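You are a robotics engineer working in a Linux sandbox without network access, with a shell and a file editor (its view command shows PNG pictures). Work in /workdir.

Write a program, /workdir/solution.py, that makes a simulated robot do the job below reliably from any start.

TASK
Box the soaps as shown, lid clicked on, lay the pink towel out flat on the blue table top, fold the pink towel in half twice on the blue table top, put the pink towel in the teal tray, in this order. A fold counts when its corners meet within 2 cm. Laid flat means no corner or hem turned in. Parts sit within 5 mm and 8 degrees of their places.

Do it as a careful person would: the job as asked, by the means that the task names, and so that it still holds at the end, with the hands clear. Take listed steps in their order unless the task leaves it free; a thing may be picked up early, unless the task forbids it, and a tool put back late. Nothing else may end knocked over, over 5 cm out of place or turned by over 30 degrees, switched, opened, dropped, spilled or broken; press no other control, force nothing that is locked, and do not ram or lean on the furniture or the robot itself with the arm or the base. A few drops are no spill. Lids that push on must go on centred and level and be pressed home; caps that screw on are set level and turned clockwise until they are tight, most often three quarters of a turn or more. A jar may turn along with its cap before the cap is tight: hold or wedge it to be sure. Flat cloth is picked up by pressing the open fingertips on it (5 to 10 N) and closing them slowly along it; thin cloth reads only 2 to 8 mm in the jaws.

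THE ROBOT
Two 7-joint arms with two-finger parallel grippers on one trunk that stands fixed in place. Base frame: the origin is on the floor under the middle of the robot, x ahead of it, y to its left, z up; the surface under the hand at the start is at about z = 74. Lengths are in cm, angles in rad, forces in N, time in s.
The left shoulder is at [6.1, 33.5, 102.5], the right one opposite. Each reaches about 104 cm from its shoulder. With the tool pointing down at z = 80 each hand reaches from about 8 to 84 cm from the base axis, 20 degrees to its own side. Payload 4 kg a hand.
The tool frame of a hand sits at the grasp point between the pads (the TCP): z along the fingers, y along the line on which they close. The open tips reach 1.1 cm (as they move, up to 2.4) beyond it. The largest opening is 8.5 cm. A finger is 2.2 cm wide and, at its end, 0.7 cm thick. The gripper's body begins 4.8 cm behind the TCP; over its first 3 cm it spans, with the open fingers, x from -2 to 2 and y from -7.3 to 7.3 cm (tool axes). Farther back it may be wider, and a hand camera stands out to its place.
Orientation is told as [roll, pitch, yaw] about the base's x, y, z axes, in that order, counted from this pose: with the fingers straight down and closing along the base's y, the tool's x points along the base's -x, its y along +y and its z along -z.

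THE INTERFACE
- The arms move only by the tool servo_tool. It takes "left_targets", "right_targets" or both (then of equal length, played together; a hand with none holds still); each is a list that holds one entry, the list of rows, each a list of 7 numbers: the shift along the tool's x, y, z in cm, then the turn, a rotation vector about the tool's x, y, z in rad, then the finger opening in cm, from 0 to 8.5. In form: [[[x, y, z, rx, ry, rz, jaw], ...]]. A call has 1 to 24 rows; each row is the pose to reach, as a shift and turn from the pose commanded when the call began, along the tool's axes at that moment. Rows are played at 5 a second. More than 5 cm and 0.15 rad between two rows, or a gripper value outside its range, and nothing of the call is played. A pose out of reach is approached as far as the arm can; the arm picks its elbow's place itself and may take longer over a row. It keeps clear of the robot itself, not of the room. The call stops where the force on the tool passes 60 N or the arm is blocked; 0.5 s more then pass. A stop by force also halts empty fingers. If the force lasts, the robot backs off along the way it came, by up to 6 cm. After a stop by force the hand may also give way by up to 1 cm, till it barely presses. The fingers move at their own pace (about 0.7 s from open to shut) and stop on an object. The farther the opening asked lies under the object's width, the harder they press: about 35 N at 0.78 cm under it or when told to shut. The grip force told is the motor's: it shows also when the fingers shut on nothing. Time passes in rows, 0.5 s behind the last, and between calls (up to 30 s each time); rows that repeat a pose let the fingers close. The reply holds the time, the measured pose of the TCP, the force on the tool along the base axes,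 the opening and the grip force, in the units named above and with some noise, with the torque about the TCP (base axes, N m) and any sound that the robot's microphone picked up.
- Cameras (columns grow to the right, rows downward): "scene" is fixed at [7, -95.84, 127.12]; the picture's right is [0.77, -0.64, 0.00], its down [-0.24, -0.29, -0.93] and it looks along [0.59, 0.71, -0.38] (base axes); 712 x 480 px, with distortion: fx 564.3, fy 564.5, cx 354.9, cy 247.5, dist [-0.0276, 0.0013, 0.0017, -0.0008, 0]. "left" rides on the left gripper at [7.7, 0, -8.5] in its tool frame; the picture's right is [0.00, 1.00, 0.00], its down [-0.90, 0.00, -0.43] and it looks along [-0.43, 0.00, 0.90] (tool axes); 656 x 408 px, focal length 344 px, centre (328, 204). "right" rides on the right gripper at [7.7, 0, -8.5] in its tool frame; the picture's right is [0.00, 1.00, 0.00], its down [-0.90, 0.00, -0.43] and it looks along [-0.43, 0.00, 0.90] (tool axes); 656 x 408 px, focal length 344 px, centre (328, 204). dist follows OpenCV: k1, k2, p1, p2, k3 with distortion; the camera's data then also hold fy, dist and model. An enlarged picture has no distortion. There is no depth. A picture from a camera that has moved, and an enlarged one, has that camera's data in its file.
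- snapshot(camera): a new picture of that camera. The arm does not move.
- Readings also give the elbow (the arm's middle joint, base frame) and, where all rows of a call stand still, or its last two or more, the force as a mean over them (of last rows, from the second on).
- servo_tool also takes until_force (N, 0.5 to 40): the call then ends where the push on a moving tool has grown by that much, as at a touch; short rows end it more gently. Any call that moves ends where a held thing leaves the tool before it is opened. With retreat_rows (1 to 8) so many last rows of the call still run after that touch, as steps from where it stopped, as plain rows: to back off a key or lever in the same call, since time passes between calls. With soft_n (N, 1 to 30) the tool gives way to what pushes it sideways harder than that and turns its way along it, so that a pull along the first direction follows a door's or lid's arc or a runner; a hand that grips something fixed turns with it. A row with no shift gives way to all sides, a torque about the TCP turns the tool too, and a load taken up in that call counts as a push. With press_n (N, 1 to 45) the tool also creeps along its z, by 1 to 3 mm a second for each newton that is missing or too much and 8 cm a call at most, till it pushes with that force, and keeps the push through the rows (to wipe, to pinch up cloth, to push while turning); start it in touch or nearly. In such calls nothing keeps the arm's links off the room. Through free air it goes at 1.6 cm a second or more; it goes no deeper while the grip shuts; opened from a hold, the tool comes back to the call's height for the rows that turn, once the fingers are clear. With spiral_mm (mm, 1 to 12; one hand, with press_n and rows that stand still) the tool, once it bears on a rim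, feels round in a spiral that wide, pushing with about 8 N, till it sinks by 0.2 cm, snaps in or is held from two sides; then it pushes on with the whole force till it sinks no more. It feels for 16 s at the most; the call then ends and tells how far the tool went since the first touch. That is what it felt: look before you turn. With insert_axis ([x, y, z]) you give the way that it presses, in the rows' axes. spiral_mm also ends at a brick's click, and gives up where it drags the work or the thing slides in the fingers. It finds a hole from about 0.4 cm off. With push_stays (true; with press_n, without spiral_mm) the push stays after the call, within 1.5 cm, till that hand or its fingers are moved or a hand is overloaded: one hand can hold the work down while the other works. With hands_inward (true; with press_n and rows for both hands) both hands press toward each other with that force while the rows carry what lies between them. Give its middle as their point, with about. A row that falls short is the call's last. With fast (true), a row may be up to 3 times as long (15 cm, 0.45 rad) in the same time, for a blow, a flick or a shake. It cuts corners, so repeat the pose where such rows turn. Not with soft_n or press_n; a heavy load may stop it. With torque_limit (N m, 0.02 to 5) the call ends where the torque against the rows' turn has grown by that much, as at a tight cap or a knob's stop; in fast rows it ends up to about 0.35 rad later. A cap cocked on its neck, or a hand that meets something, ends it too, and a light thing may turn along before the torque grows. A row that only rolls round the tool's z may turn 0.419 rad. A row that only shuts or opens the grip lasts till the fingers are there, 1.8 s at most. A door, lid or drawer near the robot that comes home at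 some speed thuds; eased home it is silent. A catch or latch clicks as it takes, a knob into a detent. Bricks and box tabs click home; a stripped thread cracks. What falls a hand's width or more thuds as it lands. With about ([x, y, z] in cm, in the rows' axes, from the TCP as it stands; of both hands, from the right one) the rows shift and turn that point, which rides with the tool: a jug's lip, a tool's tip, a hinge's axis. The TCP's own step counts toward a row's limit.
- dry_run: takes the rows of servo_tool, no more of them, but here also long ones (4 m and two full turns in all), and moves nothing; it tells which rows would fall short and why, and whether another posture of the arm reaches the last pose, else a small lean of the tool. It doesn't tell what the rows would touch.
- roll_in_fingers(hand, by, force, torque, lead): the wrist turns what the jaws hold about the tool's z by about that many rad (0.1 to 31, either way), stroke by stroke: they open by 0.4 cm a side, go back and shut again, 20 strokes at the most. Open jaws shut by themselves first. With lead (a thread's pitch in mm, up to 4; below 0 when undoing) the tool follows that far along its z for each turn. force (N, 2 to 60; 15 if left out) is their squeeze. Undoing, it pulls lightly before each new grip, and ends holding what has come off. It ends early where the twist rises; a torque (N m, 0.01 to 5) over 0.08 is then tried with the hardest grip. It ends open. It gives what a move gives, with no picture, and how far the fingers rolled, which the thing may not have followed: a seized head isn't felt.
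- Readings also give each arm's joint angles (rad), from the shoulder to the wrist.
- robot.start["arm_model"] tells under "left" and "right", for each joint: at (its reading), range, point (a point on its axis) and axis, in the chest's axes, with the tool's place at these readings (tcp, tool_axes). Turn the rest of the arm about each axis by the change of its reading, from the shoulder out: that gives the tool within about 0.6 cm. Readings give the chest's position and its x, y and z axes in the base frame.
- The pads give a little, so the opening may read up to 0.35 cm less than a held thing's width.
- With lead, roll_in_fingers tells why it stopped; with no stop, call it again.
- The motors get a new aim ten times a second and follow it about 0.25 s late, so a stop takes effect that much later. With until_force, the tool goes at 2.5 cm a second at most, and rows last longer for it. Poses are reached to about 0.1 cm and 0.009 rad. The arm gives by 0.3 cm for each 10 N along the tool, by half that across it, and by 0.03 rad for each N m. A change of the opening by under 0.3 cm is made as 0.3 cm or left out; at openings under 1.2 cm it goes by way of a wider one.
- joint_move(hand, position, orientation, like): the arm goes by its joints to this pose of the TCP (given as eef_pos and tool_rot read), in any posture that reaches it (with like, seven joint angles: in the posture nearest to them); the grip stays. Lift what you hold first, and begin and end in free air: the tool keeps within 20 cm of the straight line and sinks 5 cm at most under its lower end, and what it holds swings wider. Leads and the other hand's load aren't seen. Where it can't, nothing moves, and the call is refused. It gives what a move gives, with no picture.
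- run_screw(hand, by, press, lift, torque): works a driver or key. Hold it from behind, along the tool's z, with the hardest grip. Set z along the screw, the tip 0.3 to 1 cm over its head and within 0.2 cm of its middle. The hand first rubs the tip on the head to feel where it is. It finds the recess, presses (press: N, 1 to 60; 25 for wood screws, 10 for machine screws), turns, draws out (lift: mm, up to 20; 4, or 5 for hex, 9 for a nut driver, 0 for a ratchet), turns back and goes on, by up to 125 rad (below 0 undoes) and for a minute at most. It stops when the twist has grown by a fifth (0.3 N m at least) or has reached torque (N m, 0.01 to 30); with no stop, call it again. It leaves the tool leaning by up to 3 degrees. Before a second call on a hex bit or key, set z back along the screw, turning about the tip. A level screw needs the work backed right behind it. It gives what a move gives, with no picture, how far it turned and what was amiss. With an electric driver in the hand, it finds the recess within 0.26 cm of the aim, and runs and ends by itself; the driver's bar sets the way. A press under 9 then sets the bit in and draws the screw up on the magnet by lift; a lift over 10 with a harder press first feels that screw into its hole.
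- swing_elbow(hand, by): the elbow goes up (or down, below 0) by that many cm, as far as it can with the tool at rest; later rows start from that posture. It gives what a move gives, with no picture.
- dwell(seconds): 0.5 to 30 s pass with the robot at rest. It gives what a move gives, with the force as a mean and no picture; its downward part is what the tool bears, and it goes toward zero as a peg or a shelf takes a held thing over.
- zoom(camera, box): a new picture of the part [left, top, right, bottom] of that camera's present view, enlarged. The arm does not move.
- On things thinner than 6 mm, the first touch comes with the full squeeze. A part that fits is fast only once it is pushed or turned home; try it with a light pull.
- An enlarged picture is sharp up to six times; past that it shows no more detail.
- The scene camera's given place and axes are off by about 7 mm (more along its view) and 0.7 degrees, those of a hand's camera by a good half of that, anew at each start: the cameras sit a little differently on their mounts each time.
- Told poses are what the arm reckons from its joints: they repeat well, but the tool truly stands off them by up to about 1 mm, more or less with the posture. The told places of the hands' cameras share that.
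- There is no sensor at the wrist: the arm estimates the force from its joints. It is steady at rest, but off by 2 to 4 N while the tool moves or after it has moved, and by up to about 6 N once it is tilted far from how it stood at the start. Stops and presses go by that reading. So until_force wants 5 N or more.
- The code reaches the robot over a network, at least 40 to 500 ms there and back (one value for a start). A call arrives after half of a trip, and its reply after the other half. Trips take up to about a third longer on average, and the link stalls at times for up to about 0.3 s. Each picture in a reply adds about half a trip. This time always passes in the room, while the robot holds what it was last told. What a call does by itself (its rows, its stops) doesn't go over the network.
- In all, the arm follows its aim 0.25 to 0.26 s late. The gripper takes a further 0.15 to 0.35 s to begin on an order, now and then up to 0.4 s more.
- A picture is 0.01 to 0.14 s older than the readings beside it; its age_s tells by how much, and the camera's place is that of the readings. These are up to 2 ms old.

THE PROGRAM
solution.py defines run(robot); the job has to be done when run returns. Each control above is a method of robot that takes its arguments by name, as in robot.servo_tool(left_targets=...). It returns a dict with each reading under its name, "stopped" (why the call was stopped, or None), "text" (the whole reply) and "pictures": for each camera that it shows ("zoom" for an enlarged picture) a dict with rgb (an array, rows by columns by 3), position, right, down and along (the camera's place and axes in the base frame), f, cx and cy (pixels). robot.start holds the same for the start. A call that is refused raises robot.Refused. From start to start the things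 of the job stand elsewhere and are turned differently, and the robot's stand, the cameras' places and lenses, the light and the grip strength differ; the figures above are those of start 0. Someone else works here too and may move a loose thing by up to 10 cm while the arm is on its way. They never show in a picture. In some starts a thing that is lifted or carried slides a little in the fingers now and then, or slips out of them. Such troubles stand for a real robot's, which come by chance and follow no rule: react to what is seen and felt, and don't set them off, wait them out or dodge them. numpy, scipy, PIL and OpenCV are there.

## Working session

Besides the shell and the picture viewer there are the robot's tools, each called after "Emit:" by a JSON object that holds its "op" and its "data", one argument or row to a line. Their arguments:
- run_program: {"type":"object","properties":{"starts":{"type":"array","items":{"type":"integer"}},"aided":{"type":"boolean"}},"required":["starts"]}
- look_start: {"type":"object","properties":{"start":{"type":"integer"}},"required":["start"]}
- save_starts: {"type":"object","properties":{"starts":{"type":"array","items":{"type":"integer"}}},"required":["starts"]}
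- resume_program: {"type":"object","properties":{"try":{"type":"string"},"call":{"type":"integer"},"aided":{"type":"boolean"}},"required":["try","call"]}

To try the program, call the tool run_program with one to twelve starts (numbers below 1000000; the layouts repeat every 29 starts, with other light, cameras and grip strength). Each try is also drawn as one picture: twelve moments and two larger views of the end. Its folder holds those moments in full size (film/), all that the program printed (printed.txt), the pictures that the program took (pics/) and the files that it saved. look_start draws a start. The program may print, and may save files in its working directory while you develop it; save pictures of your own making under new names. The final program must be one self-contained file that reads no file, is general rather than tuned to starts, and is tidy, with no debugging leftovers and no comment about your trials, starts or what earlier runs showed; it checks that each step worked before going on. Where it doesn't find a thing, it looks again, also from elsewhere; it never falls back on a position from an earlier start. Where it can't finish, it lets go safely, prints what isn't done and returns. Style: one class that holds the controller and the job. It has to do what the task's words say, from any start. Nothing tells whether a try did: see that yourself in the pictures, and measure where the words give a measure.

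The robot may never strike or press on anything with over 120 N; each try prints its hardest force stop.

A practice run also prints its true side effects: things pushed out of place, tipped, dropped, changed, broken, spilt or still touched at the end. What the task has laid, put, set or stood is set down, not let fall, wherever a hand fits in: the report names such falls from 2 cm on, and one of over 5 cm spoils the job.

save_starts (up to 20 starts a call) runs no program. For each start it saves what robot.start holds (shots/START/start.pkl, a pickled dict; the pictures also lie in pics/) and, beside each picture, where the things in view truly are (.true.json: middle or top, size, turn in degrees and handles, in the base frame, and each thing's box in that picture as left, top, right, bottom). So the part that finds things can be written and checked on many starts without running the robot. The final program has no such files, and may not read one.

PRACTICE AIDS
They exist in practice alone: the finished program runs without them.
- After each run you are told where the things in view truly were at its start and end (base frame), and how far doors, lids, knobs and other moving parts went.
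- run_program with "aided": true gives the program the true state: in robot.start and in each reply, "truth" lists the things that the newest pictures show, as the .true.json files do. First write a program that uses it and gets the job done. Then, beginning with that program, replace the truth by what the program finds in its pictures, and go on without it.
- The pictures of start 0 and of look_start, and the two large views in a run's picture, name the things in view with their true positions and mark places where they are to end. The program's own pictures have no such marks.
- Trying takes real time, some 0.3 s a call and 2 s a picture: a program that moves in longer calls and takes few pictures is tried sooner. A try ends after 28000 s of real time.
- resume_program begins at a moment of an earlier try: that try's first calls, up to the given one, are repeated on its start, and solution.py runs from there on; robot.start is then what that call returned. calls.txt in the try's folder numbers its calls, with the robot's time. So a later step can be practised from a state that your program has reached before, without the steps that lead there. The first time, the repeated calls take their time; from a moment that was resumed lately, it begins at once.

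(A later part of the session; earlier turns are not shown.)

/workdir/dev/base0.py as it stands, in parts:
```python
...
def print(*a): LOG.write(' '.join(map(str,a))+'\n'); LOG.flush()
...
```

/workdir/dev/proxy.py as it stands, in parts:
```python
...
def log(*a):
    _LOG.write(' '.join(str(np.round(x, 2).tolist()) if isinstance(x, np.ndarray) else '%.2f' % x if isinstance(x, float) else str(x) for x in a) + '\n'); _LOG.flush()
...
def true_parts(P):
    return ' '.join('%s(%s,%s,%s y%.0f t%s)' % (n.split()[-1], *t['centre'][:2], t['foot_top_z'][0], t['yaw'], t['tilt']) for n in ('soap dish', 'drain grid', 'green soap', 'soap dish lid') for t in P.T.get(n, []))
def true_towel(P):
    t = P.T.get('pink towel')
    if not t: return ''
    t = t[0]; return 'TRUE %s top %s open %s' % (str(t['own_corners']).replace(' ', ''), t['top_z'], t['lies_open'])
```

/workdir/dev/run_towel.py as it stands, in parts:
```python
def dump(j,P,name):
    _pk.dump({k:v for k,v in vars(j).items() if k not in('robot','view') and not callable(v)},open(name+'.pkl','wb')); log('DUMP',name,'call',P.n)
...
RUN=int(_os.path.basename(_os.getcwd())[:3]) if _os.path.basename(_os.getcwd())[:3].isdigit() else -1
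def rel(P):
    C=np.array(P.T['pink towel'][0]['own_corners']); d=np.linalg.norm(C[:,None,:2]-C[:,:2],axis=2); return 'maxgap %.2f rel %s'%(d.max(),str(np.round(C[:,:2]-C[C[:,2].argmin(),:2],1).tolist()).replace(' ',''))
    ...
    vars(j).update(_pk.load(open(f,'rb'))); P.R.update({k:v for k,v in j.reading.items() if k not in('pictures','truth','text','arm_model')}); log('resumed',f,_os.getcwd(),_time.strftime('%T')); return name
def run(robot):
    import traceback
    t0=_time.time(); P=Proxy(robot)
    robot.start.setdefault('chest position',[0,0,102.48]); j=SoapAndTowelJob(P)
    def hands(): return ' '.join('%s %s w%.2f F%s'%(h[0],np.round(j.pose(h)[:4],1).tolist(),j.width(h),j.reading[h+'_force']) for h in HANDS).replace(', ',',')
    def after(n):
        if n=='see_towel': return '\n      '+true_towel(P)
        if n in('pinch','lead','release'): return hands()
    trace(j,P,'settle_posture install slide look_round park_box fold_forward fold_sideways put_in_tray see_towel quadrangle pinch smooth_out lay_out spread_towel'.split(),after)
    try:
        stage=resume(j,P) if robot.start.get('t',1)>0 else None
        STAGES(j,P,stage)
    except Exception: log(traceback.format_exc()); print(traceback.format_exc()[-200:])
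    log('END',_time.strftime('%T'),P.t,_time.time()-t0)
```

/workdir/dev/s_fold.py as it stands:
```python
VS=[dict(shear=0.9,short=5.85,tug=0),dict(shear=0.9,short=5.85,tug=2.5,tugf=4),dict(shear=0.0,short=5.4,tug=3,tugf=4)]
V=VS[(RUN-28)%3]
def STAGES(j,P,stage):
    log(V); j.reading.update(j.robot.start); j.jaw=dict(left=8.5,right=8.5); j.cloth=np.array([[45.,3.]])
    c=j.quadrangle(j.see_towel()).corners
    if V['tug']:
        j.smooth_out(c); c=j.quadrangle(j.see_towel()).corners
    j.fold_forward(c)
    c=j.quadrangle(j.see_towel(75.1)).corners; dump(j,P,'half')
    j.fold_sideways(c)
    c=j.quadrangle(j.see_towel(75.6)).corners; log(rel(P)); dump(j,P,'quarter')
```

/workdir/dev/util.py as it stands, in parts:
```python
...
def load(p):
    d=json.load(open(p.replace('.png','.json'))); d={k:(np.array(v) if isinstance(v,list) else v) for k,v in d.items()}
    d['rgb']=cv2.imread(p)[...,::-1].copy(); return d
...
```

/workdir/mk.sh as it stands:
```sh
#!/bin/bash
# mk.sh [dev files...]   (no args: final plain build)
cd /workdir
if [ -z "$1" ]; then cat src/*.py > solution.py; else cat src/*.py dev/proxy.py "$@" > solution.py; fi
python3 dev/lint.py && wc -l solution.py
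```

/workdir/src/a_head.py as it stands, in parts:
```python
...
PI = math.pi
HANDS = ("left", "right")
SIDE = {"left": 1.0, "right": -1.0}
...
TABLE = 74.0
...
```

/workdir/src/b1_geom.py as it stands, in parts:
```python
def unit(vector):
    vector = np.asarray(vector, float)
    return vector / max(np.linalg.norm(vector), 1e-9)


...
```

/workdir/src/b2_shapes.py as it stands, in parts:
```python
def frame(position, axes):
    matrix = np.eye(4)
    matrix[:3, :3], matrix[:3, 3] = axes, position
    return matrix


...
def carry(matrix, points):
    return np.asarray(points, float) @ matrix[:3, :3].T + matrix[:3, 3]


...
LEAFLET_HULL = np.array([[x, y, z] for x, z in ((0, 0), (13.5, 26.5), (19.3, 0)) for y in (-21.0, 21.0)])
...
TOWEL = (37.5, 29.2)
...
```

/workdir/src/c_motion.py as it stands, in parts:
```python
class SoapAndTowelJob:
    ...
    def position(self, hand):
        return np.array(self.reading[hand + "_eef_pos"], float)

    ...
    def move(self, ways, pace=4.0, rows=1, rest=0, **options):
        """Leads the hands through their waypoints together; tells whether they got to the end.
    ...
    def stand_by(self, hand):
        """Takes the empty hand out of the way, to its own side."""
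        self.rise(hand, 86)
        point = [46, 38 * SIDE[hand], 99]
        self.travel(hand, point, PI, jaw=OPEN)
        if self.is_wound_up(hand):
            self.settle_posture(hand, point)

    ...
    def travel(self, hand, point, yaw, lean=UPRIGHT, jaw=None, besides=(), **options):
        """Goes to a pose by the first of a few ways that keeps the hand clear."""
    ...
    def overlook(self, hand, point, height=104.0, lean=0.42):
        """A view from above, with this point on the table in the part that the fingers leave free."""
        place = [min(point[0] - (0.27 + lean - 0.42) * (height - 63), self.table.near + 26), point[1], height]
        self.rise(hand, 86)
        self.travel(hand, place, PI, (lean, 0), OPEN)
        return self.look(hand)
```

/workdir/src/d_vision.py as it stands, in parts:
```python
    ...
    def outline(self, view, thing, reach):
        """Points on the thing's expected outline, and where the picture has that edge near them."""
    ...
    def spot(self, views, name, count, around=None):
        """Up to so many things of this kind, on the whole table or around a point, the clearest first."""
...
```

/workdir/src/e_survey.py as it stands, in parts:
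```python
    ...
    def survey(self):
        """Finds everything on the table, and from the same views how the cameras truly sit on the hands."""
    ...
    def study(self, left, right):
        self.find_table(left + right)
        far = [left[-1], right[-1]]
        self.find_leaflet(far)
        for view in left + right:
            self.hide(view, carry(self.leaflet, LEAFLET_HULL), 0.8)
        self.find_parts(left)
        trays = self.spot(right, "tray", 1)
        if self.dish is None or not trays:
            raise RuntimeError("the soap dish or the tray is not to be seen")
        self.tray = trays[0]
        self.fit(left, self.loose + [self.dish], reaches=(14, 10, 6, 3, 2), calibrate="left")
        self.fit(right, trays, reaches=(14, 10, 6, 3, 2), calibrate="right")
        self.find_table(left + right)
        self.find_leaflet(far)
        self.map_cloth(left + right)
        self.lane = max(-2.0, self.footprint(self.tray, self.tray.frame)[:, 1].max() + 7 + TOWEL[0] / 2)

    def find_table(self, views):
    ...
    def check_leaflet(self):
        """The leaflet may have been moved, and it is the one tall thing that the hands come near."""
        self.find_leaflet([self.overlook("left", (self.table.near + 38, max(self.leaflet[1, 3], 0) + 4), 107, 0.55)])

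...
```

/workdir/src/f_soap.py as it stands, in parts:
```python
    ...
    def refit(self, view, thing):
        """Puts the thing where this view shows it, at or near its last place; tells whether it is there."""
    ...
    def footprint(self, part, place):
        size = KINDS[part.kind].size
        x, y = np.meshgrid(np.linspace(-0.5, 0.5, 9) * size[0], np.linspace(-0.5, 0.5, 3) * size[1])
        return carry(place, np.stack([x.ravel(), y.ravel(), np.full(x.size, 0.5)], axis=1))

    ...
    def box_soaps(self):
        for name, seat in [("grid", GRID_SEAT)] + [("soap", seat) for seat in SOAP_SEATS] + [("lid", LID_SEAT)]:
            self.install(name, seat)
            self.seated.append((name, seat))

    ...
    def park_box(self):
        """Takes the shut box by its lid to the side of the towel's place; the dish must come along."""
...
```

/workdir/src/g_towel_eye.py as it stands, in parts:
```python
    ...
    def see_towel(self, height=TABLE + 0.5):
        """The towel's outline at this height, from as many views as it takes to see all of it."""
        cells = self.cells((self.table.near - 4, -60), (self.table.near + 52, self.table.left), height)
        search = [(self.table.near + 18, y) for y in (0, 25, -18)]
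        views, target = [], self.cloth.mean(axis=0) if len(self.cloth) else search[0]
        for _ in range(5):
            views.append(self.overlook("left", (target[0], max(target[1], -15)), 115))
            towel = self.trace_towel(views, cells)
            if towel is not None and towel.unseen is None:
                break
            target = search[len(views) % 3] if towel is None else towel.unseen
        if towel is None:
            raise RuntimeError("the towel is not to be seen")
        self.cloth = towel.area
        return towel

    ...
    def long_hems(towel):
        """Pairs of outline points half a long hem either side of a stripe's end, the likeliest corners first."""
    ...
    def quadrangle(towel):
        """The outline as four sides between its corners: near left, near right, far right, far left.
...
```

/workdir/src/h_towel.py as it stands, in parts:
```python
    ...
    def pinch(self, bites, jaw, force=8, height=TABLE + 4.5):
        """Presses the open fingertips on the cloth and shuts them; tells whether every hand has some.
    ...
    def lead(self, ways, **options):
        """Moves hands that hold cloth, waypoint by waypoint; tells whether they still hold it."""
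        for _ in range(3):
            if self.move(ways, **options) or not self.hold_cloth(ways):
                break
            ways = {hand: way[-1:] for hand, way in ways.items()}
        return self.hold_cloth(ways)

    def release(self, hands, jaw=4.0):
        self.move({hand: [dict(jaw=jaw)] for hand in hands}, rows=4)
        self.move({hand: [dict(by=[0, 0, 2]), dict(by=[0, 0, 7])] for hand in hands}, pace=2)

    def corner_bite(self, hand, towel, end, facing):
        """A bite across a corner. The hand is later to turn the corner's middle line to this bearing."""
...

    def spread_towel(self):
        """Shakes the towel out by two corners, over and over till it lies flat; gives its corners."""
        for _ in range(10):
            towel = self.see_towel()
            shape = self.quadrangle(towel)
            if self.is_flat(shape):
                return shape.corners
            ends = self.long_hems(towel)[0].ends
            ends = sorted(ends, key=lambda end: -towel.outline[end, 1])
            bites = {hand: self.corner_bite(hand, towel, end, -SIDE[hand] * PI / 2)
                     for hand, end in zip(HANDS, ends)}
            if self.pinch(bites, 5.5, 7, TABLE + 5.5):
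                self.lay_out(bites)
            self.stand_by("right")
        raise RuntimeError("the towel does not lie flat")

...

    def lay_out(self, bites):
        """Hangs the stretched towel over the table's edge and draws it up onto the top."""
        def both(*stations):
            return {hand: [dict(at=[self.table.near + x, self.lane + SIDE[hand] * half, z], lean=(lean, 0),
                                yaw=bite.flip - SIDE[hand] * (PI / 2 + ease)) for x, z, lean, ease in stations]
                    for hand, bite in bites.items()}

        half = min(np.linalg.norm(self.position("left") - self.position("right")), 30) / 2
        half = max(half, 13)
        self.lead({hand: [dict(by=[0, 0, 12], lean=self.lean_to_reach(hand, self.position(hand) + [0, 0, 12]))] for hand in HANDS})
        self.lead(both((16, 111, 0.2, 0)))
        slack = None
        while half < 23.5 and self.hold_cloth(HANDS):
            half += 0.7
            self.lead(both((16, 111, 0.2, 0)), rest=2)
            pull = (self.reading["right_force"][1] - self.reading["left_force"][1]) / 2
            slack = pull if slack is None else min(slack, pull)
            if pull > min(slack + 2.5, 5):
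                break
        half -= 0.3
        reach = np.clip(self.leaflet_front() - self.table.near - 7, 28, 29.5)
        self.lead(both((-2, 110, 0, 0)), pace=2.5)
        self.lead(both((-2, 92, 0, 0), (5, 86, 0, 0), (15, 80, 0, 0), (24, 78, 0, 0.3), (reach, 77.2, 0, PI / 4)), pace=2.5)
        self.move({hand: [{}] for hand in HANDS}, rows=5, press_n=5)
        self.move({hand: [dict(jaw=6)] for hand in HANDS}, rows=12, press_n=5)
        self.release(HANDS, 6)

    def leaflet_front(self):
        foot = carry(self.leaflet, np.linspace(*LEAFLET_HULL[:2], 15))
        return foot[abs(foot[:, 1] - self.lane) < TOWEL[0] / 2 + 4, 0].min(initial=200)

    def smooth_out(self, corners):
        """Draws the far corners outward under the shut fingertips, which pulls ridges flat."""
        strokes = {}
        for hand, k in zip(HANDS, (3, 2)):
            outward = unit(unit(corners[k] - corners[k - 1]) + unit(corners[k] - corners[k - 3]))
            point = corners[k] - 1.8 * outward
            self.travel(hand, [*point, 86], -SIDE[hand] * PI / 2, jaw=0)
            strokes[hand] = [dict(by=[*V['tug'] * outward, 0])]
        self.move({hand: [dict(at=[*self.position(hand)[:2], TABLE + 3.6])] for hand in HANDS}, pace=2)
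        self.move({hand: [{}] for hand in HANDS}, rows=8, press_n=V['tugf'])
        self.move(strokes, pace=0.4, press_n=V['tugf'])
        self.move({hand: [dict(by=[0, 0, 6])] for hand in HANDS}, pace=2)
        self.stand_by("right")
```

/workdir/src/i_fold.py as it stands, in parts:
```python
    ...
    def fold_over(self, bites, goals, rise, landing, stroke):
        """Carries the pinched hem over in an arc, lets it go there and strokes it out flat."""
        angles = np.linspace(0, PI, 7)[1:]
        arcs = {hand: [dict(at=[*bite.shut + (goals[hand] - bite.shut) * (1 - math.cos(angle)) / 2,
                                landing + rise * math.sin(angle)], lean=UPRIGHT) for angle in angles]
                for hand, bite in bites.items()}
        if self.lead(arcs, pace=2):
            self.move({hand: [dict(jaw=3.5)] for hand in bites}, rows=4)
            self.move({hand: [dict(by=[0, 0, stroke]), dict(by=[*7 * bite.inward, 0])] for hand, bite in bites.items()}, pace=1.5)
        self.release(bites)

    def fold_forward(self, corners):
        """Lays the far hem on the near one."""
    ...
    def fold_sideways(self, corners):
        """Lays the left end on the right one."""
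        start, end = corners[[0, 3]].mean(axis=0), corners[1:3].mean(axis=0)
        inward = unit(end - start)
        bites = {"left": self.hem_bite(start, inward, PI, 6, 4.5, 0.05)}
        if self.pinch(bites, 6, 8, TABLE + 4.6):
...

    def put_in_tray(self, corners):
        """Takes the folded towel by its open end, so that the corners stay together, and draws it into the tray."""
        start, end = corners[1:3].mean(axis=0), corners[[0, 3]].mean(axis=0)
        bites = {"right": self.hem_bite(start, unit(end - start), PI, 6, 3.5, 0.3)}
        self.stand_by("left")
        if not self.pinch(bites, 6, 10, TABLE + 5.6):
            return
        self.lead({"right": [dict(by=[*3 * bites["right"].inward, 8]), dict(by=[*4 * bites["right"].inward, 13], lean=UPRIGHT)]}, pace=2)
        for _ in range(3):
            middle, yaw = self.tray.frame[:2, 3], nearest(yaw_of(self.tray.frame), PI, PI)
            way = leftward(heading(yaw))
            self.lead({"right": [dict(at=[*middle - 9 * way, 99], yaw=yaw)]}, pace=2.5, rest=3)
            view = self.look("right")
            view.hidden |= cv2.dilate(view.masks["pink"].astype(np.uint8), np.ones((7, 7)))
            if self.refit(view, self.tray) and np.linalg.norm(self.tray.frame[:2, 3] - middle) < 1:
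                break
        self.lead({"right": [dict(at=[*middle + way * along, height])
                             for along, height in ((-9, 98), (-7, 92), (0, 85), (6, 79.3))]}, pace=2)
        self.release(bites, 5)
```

View /workdir/tmp/m.png

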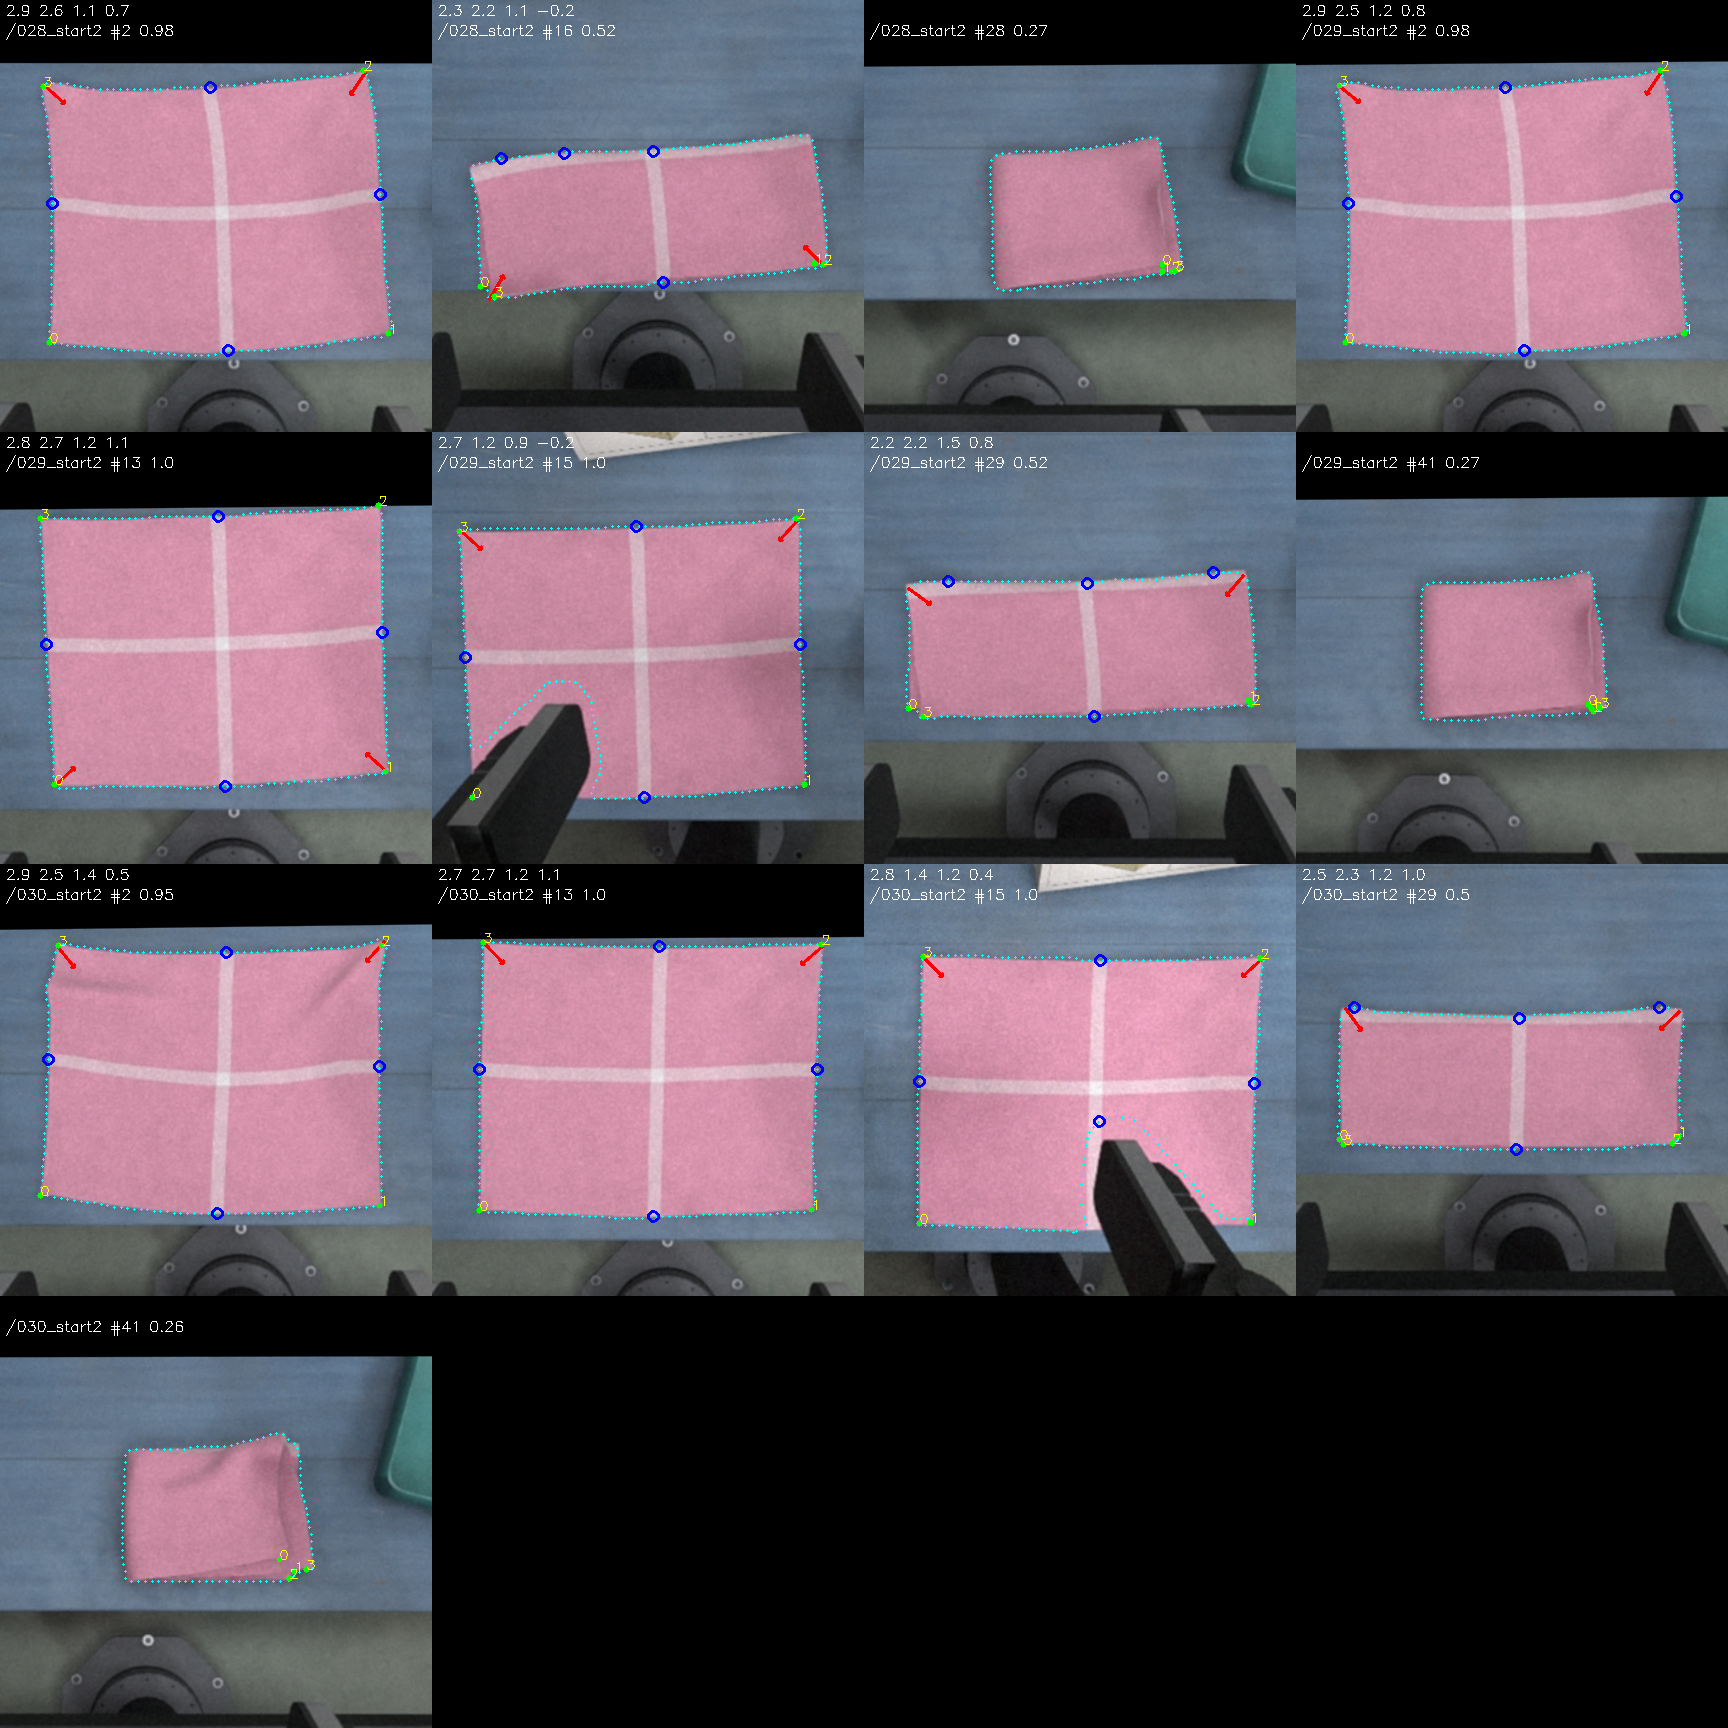

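```bash
cd /workdir && ls shots; python3 - <<'E'
import json,glob,numpy as np,math
for s in range(16):
    T={}
    for f in glob.glob('shots/%d/**/*.true.json'%s,recursive=True):
        d=json.load(open(f)); d=d if isinstance(d,list) else d.get('things',d)
        for t in d: T[t['name']]=t
    if 'leaflet' not in T: print(s,list(T)); continue
    L,B,Y=T['leaflet'],T['blue table top'],T['teal tray']
    near=B['top'][0]-34; a=math.radians(L['yaw']+90); u=np.array([math.cos(a),math.sin(a)]); v=np.array([-u[1],u[0]])
    f=np.array(L['centre'][:2])-9.65*u; e=[f-21*v,f+21*v]
    b=math.radians(Y['yaw']); ty=Y['centre'][1]+13*abs(math.sin(b))+11*abs(math.cos(b))
    print(s,'near %.1f'%near,'left %.0f'%(B['top'][1]+59),'ends',[(round(p[0]-near,1),round(p[1])) for p in e],'tray',Y['centre'][:2],Y['yaw'],'maxy %.0f'%ty,'towel',T['pink towel']['centre'][:2])
E
```

```text
0
1
10
11
12
13
14
15
2
3
4
5
6
7
8
9
0 ['soap dish', 'drain grid', 'green soap', 'soap dish lid', 'pink towel', 'blue table top', 'towel tray']
1 near 35.2 left 56 ends [(np.float64(33.6), -14), (np.float64(38.0), 28)] tray [56.4, -33.2] -73.0 maxy -18 towel [54.7, -5.5]
2 near 30.2 left 61 ends [(np.float64(44.5), -32), (np.float64(39.4), 10)] tray [51.9, -36.7] -105.0 maxy -21 towel [56.8, 1.5]
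3 ['soap dish', 'drain grid', 'green soap', 'soap dish lid', 'pink towel', 'blue table top', 'towel tray', 'teal tray']
4 near 35.2 left 56 ends [(np.float64(42.4), -33), (np.float64(36.5), 9)] tray [53.1, -41.2] -63.0 maxy -25 towel [49.7, -5.9]
5 ['soap dish', 'drain grid', 'green soap', 'soap dish lid', 'pink towel', 'blue table top', 'towel tray']
6 near 35.2 left 56 ends [(np.float64(42.7), -23), (np.float64(39.1), 18)] tray [54.0, -41.7] -60.0 maxy -25 towel [57.8, -6.4]
7 near 35.2 left 61 ends [(np.float64(44.1), -25), (np.float64(36.8), 17)] tray [50.3, -30.6] -83.0 maxy -16 towel [53.1, -2.7]
8 ['soap dish', 'drain grid', 'green soap', 'soap dish lid', 'pink towel', 'blue table top', 'towel tray']
9 ['soap dish', 'drain grid', 'green soap', 'soap dish lid', 'pink towel', 'blue table top', 'towel tray']
10 near 30.2 left 51 ends [(np.float64(40.4), -31), (np.float64(40.4), 11)] tray [50.7, -44.8] -93.0 maxy -31 towel [54.6, -10.9]
11 ['soap dish', 'drain grid', 'green soap', 'soap dish lid', 'pink towel', 'blue table top', 'towel tray']
12 ['soap dish', 'drain grid', 'green soap', 'soap dish lid', 'pink towel', 'blue table top', 'towel tray', 'teal tray']
13 ['soap dish', 'drain grid', 'green soap', 'soap dish lid', 'pink towel', 'blue table top', 'towel tray']
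14 ['soap dish', 'drain grid', 'green soap', 'soap dish lid', 'pink towel', 'blue table top', 'towel tray', 'teal tray']
15 near 30.2 left 61 ends [(np.float64(38.0), -27), (np.float64(35.8), 14)] tray [47.6, -31.7] -102.0 maxy -17 towel [50.8, -2.3]
```

```bash
cd /workdir && python3 - <<'E'
s=open('src/h_towel.py').read()
i=s.index("    def spread_towel"); k=s.index("    def lay_out")
s=s[:i]+'''    def make_room(self):
        """Chooses the towel's place, clear of the tray, and takes the box out of it."""
        self.find_tray()
        self.stand_by("right")
        self.check_leaflet()
        self.lane = max(-2.0, self.footprint(self.tray, self.tray.frame)[:, 1].max() + 7 + TOWEL[0] / 2)
        self.park_box()

    def find_tray(self):
        views = [self.overlook("right", self.tray.frame[:2, 3])]
        for y in (-45, -25):
            if self.refit(views[-1], self.tray):
                return
            views.append(self.overlook("right", (self.table.near + 22, y), 112))
        for tray in self.spot(views, "tray", 1):
            self.tray = tray
            return
        raise RuntimeError("the tray is not to be seen")

    def far_line(self):
        """Where the far hem is to lie: the near one on the table, and room for the hands before the leaflet."""
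        foot = carry(self.leaflet, np.linspace(*LEAFLET_HULL[:2], 15))
        front = foot[abs(foot[:, 1] - self.lane) < TOWEL[0] / 2 + 4, 0].min(initial=200)
        return self.table.near + np.clip(front - 2.8 - self.table.near, 30.3, 33.5)

    def spread_towel(self):
        """Lays the towel out by two corners and smooths it, over and over till it is flat; gives its corners."""
        tugs = 0
        for _ in range(14):
            towel = self.see_towel()
            shape = self.quadrangle(towel)
            if tugs and self.is_spread(shape, 1.0):
                return shape.corners
            if tugs < 2 and self.is_spread(shape, 3.2):
                self.smooth_out(shape.corners)
                tugs += 1
            else:
                ends = self.long_hems(towel)[0].ends
                ends = sorted(ends, key=lambda end: -towel.outline[end, 1])
                bites = {hand: self.corner_bite(hand, towel, end, -SIDE[hand] * PI / 2)
                         for hand, end in zip(HANDS, ends)}
                if self.pinch(bites, 5.5, 7, TABLE + 5.5):
                    self.lay_out(bites)
                tugs = 0
            self.stand_by("right")
        raise RuntimeError("the towel does not lie flat")

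    @staticmethod
    def is_spread(shape, slack):
        """Whether the outline has the towel's size and four whole corners."""
        return (abs(shape.sides - np.tile(TOWEL, 2) - 0.3).max() < slack and shape.gaps.max() < 0.6 + slack / 5
                and shape.stray < 1 + slack / 2)

'''+s[k:]
s=s.replace("""        reach = np.clip(self.leaflet_front() - self.table.near - 7, 28, 29.5)
""","""        reach = self.far_line() - self.table.near - 3.5
""")
i=s.index("    def leaflet_front")
s=s[:i]+'''    def smooth_out(self, corners):
        """Draws the far corners outward under the shut fingertips, which pulls ridges flat."""
        strokes = {}
        for hand, k in zip(HANDS, (3, 2)):
            outward = unit(unit(corners[k] - corners[k - 1]) + unit(corners[k] - corners[k - 3]))
            self.travel(hand, [*corners[k] - 1.8 * outward, 86], -SIDE[hand] * PI / 2, jaw=0)
            strokes[hand] = [dict(by=[np.clip(self.far_line() - corners[k, 0], 0.8, 6), 1.8 * SIDE[hand], 0])]
        self.move({hand: [dict(at=[*self.position(hand)[:2], TABLE + 3.6])] for hand in HANDS}, pace=2)
        self.move({hand: [{}] for hand in HANDS}, rows=8, press_n=4)
        self.move(strokes, pace=0.4, press_n=4)
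        self.move({hand: [dict(by=[0, 0, 6])] for hand in HANDS}, pace=2)
'''
s=s.replace("""        self.release(HANDS, 6)
""","""        self.release(HANDS, 6)
        self.cloth = np.array([[self.far_line() - TOWEL[1] / 2, self.lane]])
""")
open('src/h_towel.py','w').write(s)
s=open('src/g_towel_eye.py').read()
s=s.replace('(target[0], max(target[1], -15)), 115)','(target[0] + 3, max(target[1], -15)), 115)')
open('src/g_towel_eye.py','w').write(s)
s=open('src/e_survey.py').read()
s=s.replace("""        self.lane = max(-2.0, self.footprint(self.tray, self.tray.frame)[:, 1].max() + 7 + TOWEL[0] / 2)
""","")
open('src/e_survey.py','w').write(s)
s=open('dev/run_towel.py').read()
s=s.replace("park_box fold_forward","park_box make_room fold_forward").replace("        if n=='see_towel'","        if n=='make_room': return 'lane %.1f near %.1f far %.1f '%(j.lane,j.table.near,j.far_line())+true_parts(P)\n        if n=='see_towel'")
s=s.replace("def run(robot):","""def peek(j,P,tag):
    P.snapshot(camera='scene'); log('   peek',tag,true_towel(P))
def run(robot):""")
open('dev/run_towel.py','w').write(s)
s=open('src/i_fold.py').read()
s=s.replace("""        if self.lead(arcs, pace=2):
""","""        V['peek']('pinched')
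        if self.lead(arcs, pace=2):
            V['peek']('over')
""").replace("""rows=4)
            self.move({hand: [dict(by=[0, 0, stroke])""","""rows=4)
            V['peek']('open')
            self.move({hand: [dict(by=[0, 0, stroke])""")
s=s.replace("""        self.lead({"right": [dict(by=[*3""","""        V['peek']('pinched')
        self.lead({"right": [dict(by=[*3""").replace("""        self.release(bites, 5)""","""        V['peek']('laid')
        self.release(bites, 5)""")
open('src/i_fold.py','w').write(s)
open('dev/s_fold.py','w').write('''V=dict(shear=0.9,short=5.85)
def STAGES(j,P,stage):
    V['peek']=lambda tag: peek(j,P,tag)
    if stage is None:
        j.survey(); j.stand_by('right'); j.box_soaps(); j.make_room(); dump(j,P,'boxed')
    if stage in (None,'boxed'):
        j.corners=j.spread_towel(); dump(j,P,'flat')
    j.fold_forward(j.corners)
    c=j.quadrangle(j.see_towel(75.1)).corners; dump(j,P,'half')
    j.fold_sideways(c)
    c=j.quadrangle(j.see_towel(75.6)).corners; log(rel(P)); dump(j,P,'quarter')
    j.put_in_tray(c)
    j.overlook('right',j.tray.frame[:2,3],104); log(true_towel(P),rel(P)); print(rel(P))
''')
open('lg.sh','w').write('''#!/bin/bash
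# lg.sh run [grep -v pattern]
for d in /workdir/runs/$1*; do echo "== $d"; grep -v "see_towel\\|fold_\\|smooth_\\|DUMP\\|settle_post\\|put_in_tray\\|lay_out\\|spread_towel\\|${2:-zzzz}" $d/log.txt | sed 's/, /,/g; s/quadrangle towel -> //; s/corners=//; s/ F\\[[^]]*\\]//g' | cut -c1-${W:-200}; done
''')
E
chmod +x lg.sh; ./mk.sh dev/run_towel.py dev/s_fold.py
```

```text
1397 solution.py
```

Emit:
{"op": "run_program", "data": {
  "starts": [0,5,6,7],
  "aided": true
}}

```text
start 0: the program ran to its end; ended at 500 s after 195 calls; force stops 0; side effects: none; picture: runs/031_start0/film.png
truly, at the start (base frame, cm): soap dish middle [67.8, 25.9, 75.1], turned -103.0 degrees; drain grid middle [50.3, 19.4, 75.4], turned -13.0 degrees; green soap middle [47.5, 38.4, 75.2], turned 36.0 degrees; green soap middle [67.4, 51.5, 75.2], turned 69.0 degrees; soap dish lid middle [88.0, 28.2, 75.4], turned -82.0 degrees; pink towel middle [65.4, 0.3, 76.0], its own corners [[75.4, 0.8, 74.3], [66.3, -9.4, 74.3], [63.8, -14.6, 76.1], [66.5, 12.7, 75.1]], 32% lying open; blue table top top [74.2, 2.0, 74.0], turned -90.0 degrees; towel tray top [58.8, -32.3, 74.4], turned -78.0 degrees
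truly, at the end (base frame, cm): soap dish middle [67.8, 25.9, 75.1], turned -103.0 degrees; drain grid middle [67.9, 25.8, 75.8], turned 77.0 degrees; green soap middle [68.8, 29.2, 76.1], turned 77.0 degrees; green soap middle [67.1, 22.6, 76.1], turned 77.0 degrees; soap dish lid middle [57.8, 31.3, 75.4], turned -103.0 degrees; pink towel middle [65.4, 0.3, 76.0], its own corners [[75.4, 0.8, 74.3], [66.3, -9.4, 74.3], [63.8, -14.6, 76.1], [66.5, 12.7, 75.1]], 32% lying open; blue table top top [74.2, 2.0, 74.0], turned -90.0 degrees; towel tray top [58.8, -32.3, 74.4], turned -78.0 degrees; teal tray middle [58.8, -32.3, 75.7], turned -78.0 degrees
 try: r = f(*a, **k)
             ~^^^^^^^^^
  File "solution.py", line 894, in install
    raise RuntimeError(f"the {name} does not sit in its place")
RuntimeError: the lid does not sit in its place

start 5: the program ran to its end; ended at 598 s after 276 calls; force stops 0; side effects: none; picture: runs/031_start5/film.png
truly, at the start (base frame, cm): soap dish middle [69.2, 38.5, 75.1], turned -84.0 degrees; drain grid middle [53.7, 24.1, 75.4], turned -86.0 degrees; green soap middle [45.1, 32.1, 75.2], turned -138.0 degrees; green soap middle [63.8, 22.3, 75.2], turned -166.0 degrees; soap dish lid middle [81.0, 22.6, 75.4], turned 102.0 degrees; pink towel middle [58.2, -5.1, 76.1], its own corners [[67.8, -2.4, 74.3], [62.2, -14.2, 74.3], [61.4, -19.4, 74.5], [54.4, 6.9, 75.8]], 31% lying open; blue table top top [74.2, -3.0, 74.0], turned -90.0 degrees; towel tray top [67.6, -31.6, 74.4], turned -93.0 degrees
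truly, at the end (base frame, cm): soap dish middle [56.2, 37.5, 75.1], turned 0.0 degrees; soap dish lid middle [56.2, 37.5, 76.6], turned -180.0 degrees; pink towel middle [68.7, -31.6, 75.8], its own corners [[73.8, -39.3, 79.5], [75.3, -36.8, 77.1], [75.6, -37.5, 79.2], [74.9, -38.7, 79.7]], 25% lying open; blue table top top [74.2, -3.0, 74.0], turned -90.0 degrees; towel tray top [65.1, -29.8, 74.4], turned -125.0 degrees; teal tray middle [65.1, -29.8, 75.7], turned -125.0 degrees
maxgap 2.92 rel [[-1.5,-2.5],[0.0,0.0],[0.3,-0.7],[-0.4,-1.9]]

start 6: the program ran to its end; ended at 408 s after 214 calls; force stops 0; side effects: none; picture: runs/031_start6/film.png
truly, at the start (base frame, cm): soap dish middle [57.6, 24.2, 75.1], turned -101.0 degrees; drain grid middle [45.4, 24.2, 75.4], turned -96.0 degrees; green soap middle [41.5, 36.2, 75.2], turned 97.0 degrees; green soap middle [38.6, 26.1, 75.2], turned 96.0 degrees; soap dish lid middle [71.3, 29.7, 75.4], turned -132.0 degrees; pink towel middle [57.8, -6.4, 76.2], its own corners [[67.4, -3.8, 74.5], [61.8, -15.5, 74.3], [61.1, -20.6, 74.5], [54.7, 5.4, 76.2]], 30% lying open; blue table top top [69.2, -3.0, 74.0], turned -90.0 degrees; towel tray top [54.0, -41.7, 74.4], turned -60.0 degrees; leaflet middle [85.7, -1.6, 87.3], turned -85.0 degrees; teal tray middle [54.0, -41.7, 75.7], turned -60.0 degrees
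truly, at the end (base frame, cm): soap dish middle [51.2, 32.0, 75.1], turned -180.0 degrees; soap dish lid middle [51.2, 32.0, 76.6], turned 180.0 degrees; pink towel middle [53.7, -33.6, 76.2], its own corners [[44.0, -41.3, 76.2], [46.5, -19.2, 74.5], [44.2, -20.6, 74.3], [46.5, -47.4, 75.5]], 36% lying open; blue table top top [69.2, -3.0, 74.0], turned -90.0 degrees; towel tray top [54.0, -41.7, 74.4], turned -60.0 degrees; teal tray middle [54.0, -41.7, 75.7], turned -60.0 degrees
maxgap 28.20 rel [[-0.2,-20.7],[2.3,1.4],[0.0,0.0],[2.3,-26.8]]

start 7: the program ran to its end; ended at 879 s after 347 calls; force stops 0; side effects: none; picture: runs/031_start7/film.png
truly, at the start (base frame, cm): soap dish middle [58.5, 30.8, 75.1], turned -96.0 degrees; drain grid middle [48.9, 22.8, 75.4], turned -98.0 degrees; green soap middle [40.9, 37.2, 75.2], turned 11.0 degrees; green soap middle [39.8, 9.8, 75.2], turned -95.0 degrees; soap dish lid middle [81.4, 30.8, 75.4], turned -63.0 degrees; pink towel middle [53.1, -2.7, 76.0], its own corners [[62.4, -0.2, 74.4], [57.2, -12.0, 74.3], [58.2, -15.5, 75.3], [49.7, 8.7, 75.0]], 28% lying open; blue table top top [69.2, 2.0, 74.0], turned -90.0 degrees; towel tray top [50.3, -30.6, 74.4], turned -83.0 degrees; teal tray middle [50.3, -30.6, 75.7], turned -83.0 degrees; leaflet middle [85.2, -2.2, 87.3], turned -80.0 degrees
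truly, at the end (base frame, cm): soap dish middle [51.3, 39.5, 75.1], turned 180.0 degrees; soap dish lid middle [51.3, 39.5, 76.6], turned 0.0 degrees; pink towel middle [57.4, 4.9, 74.6], its own corners [[63.8, 1.2, 74.8], [69.0, 23.5, 74.5], [40.9, 19.4, 74.3], [46.9, -1.2, 74.8]], 74% lying open; blue table top top [69.2, 2.0, 74.0], turned -90.0 degrees; towel tray top [59.7, -18.0, 74.4], turned -85.0 degrees; leaflet middle [85.2, -2.2, 87.3], turned -80.0 degrees; teal tray middle [59.7, -18.0, 75.7], turned -85.0 degrees
, in g
    try: r = f(*a, **k)
             ~^^^^^^^^^
  File "solution.py", line 1192, in spread_towel
    raise RuntimeError("the towel does not lie flat")
RuntimeError: the towel does not lie flat
```

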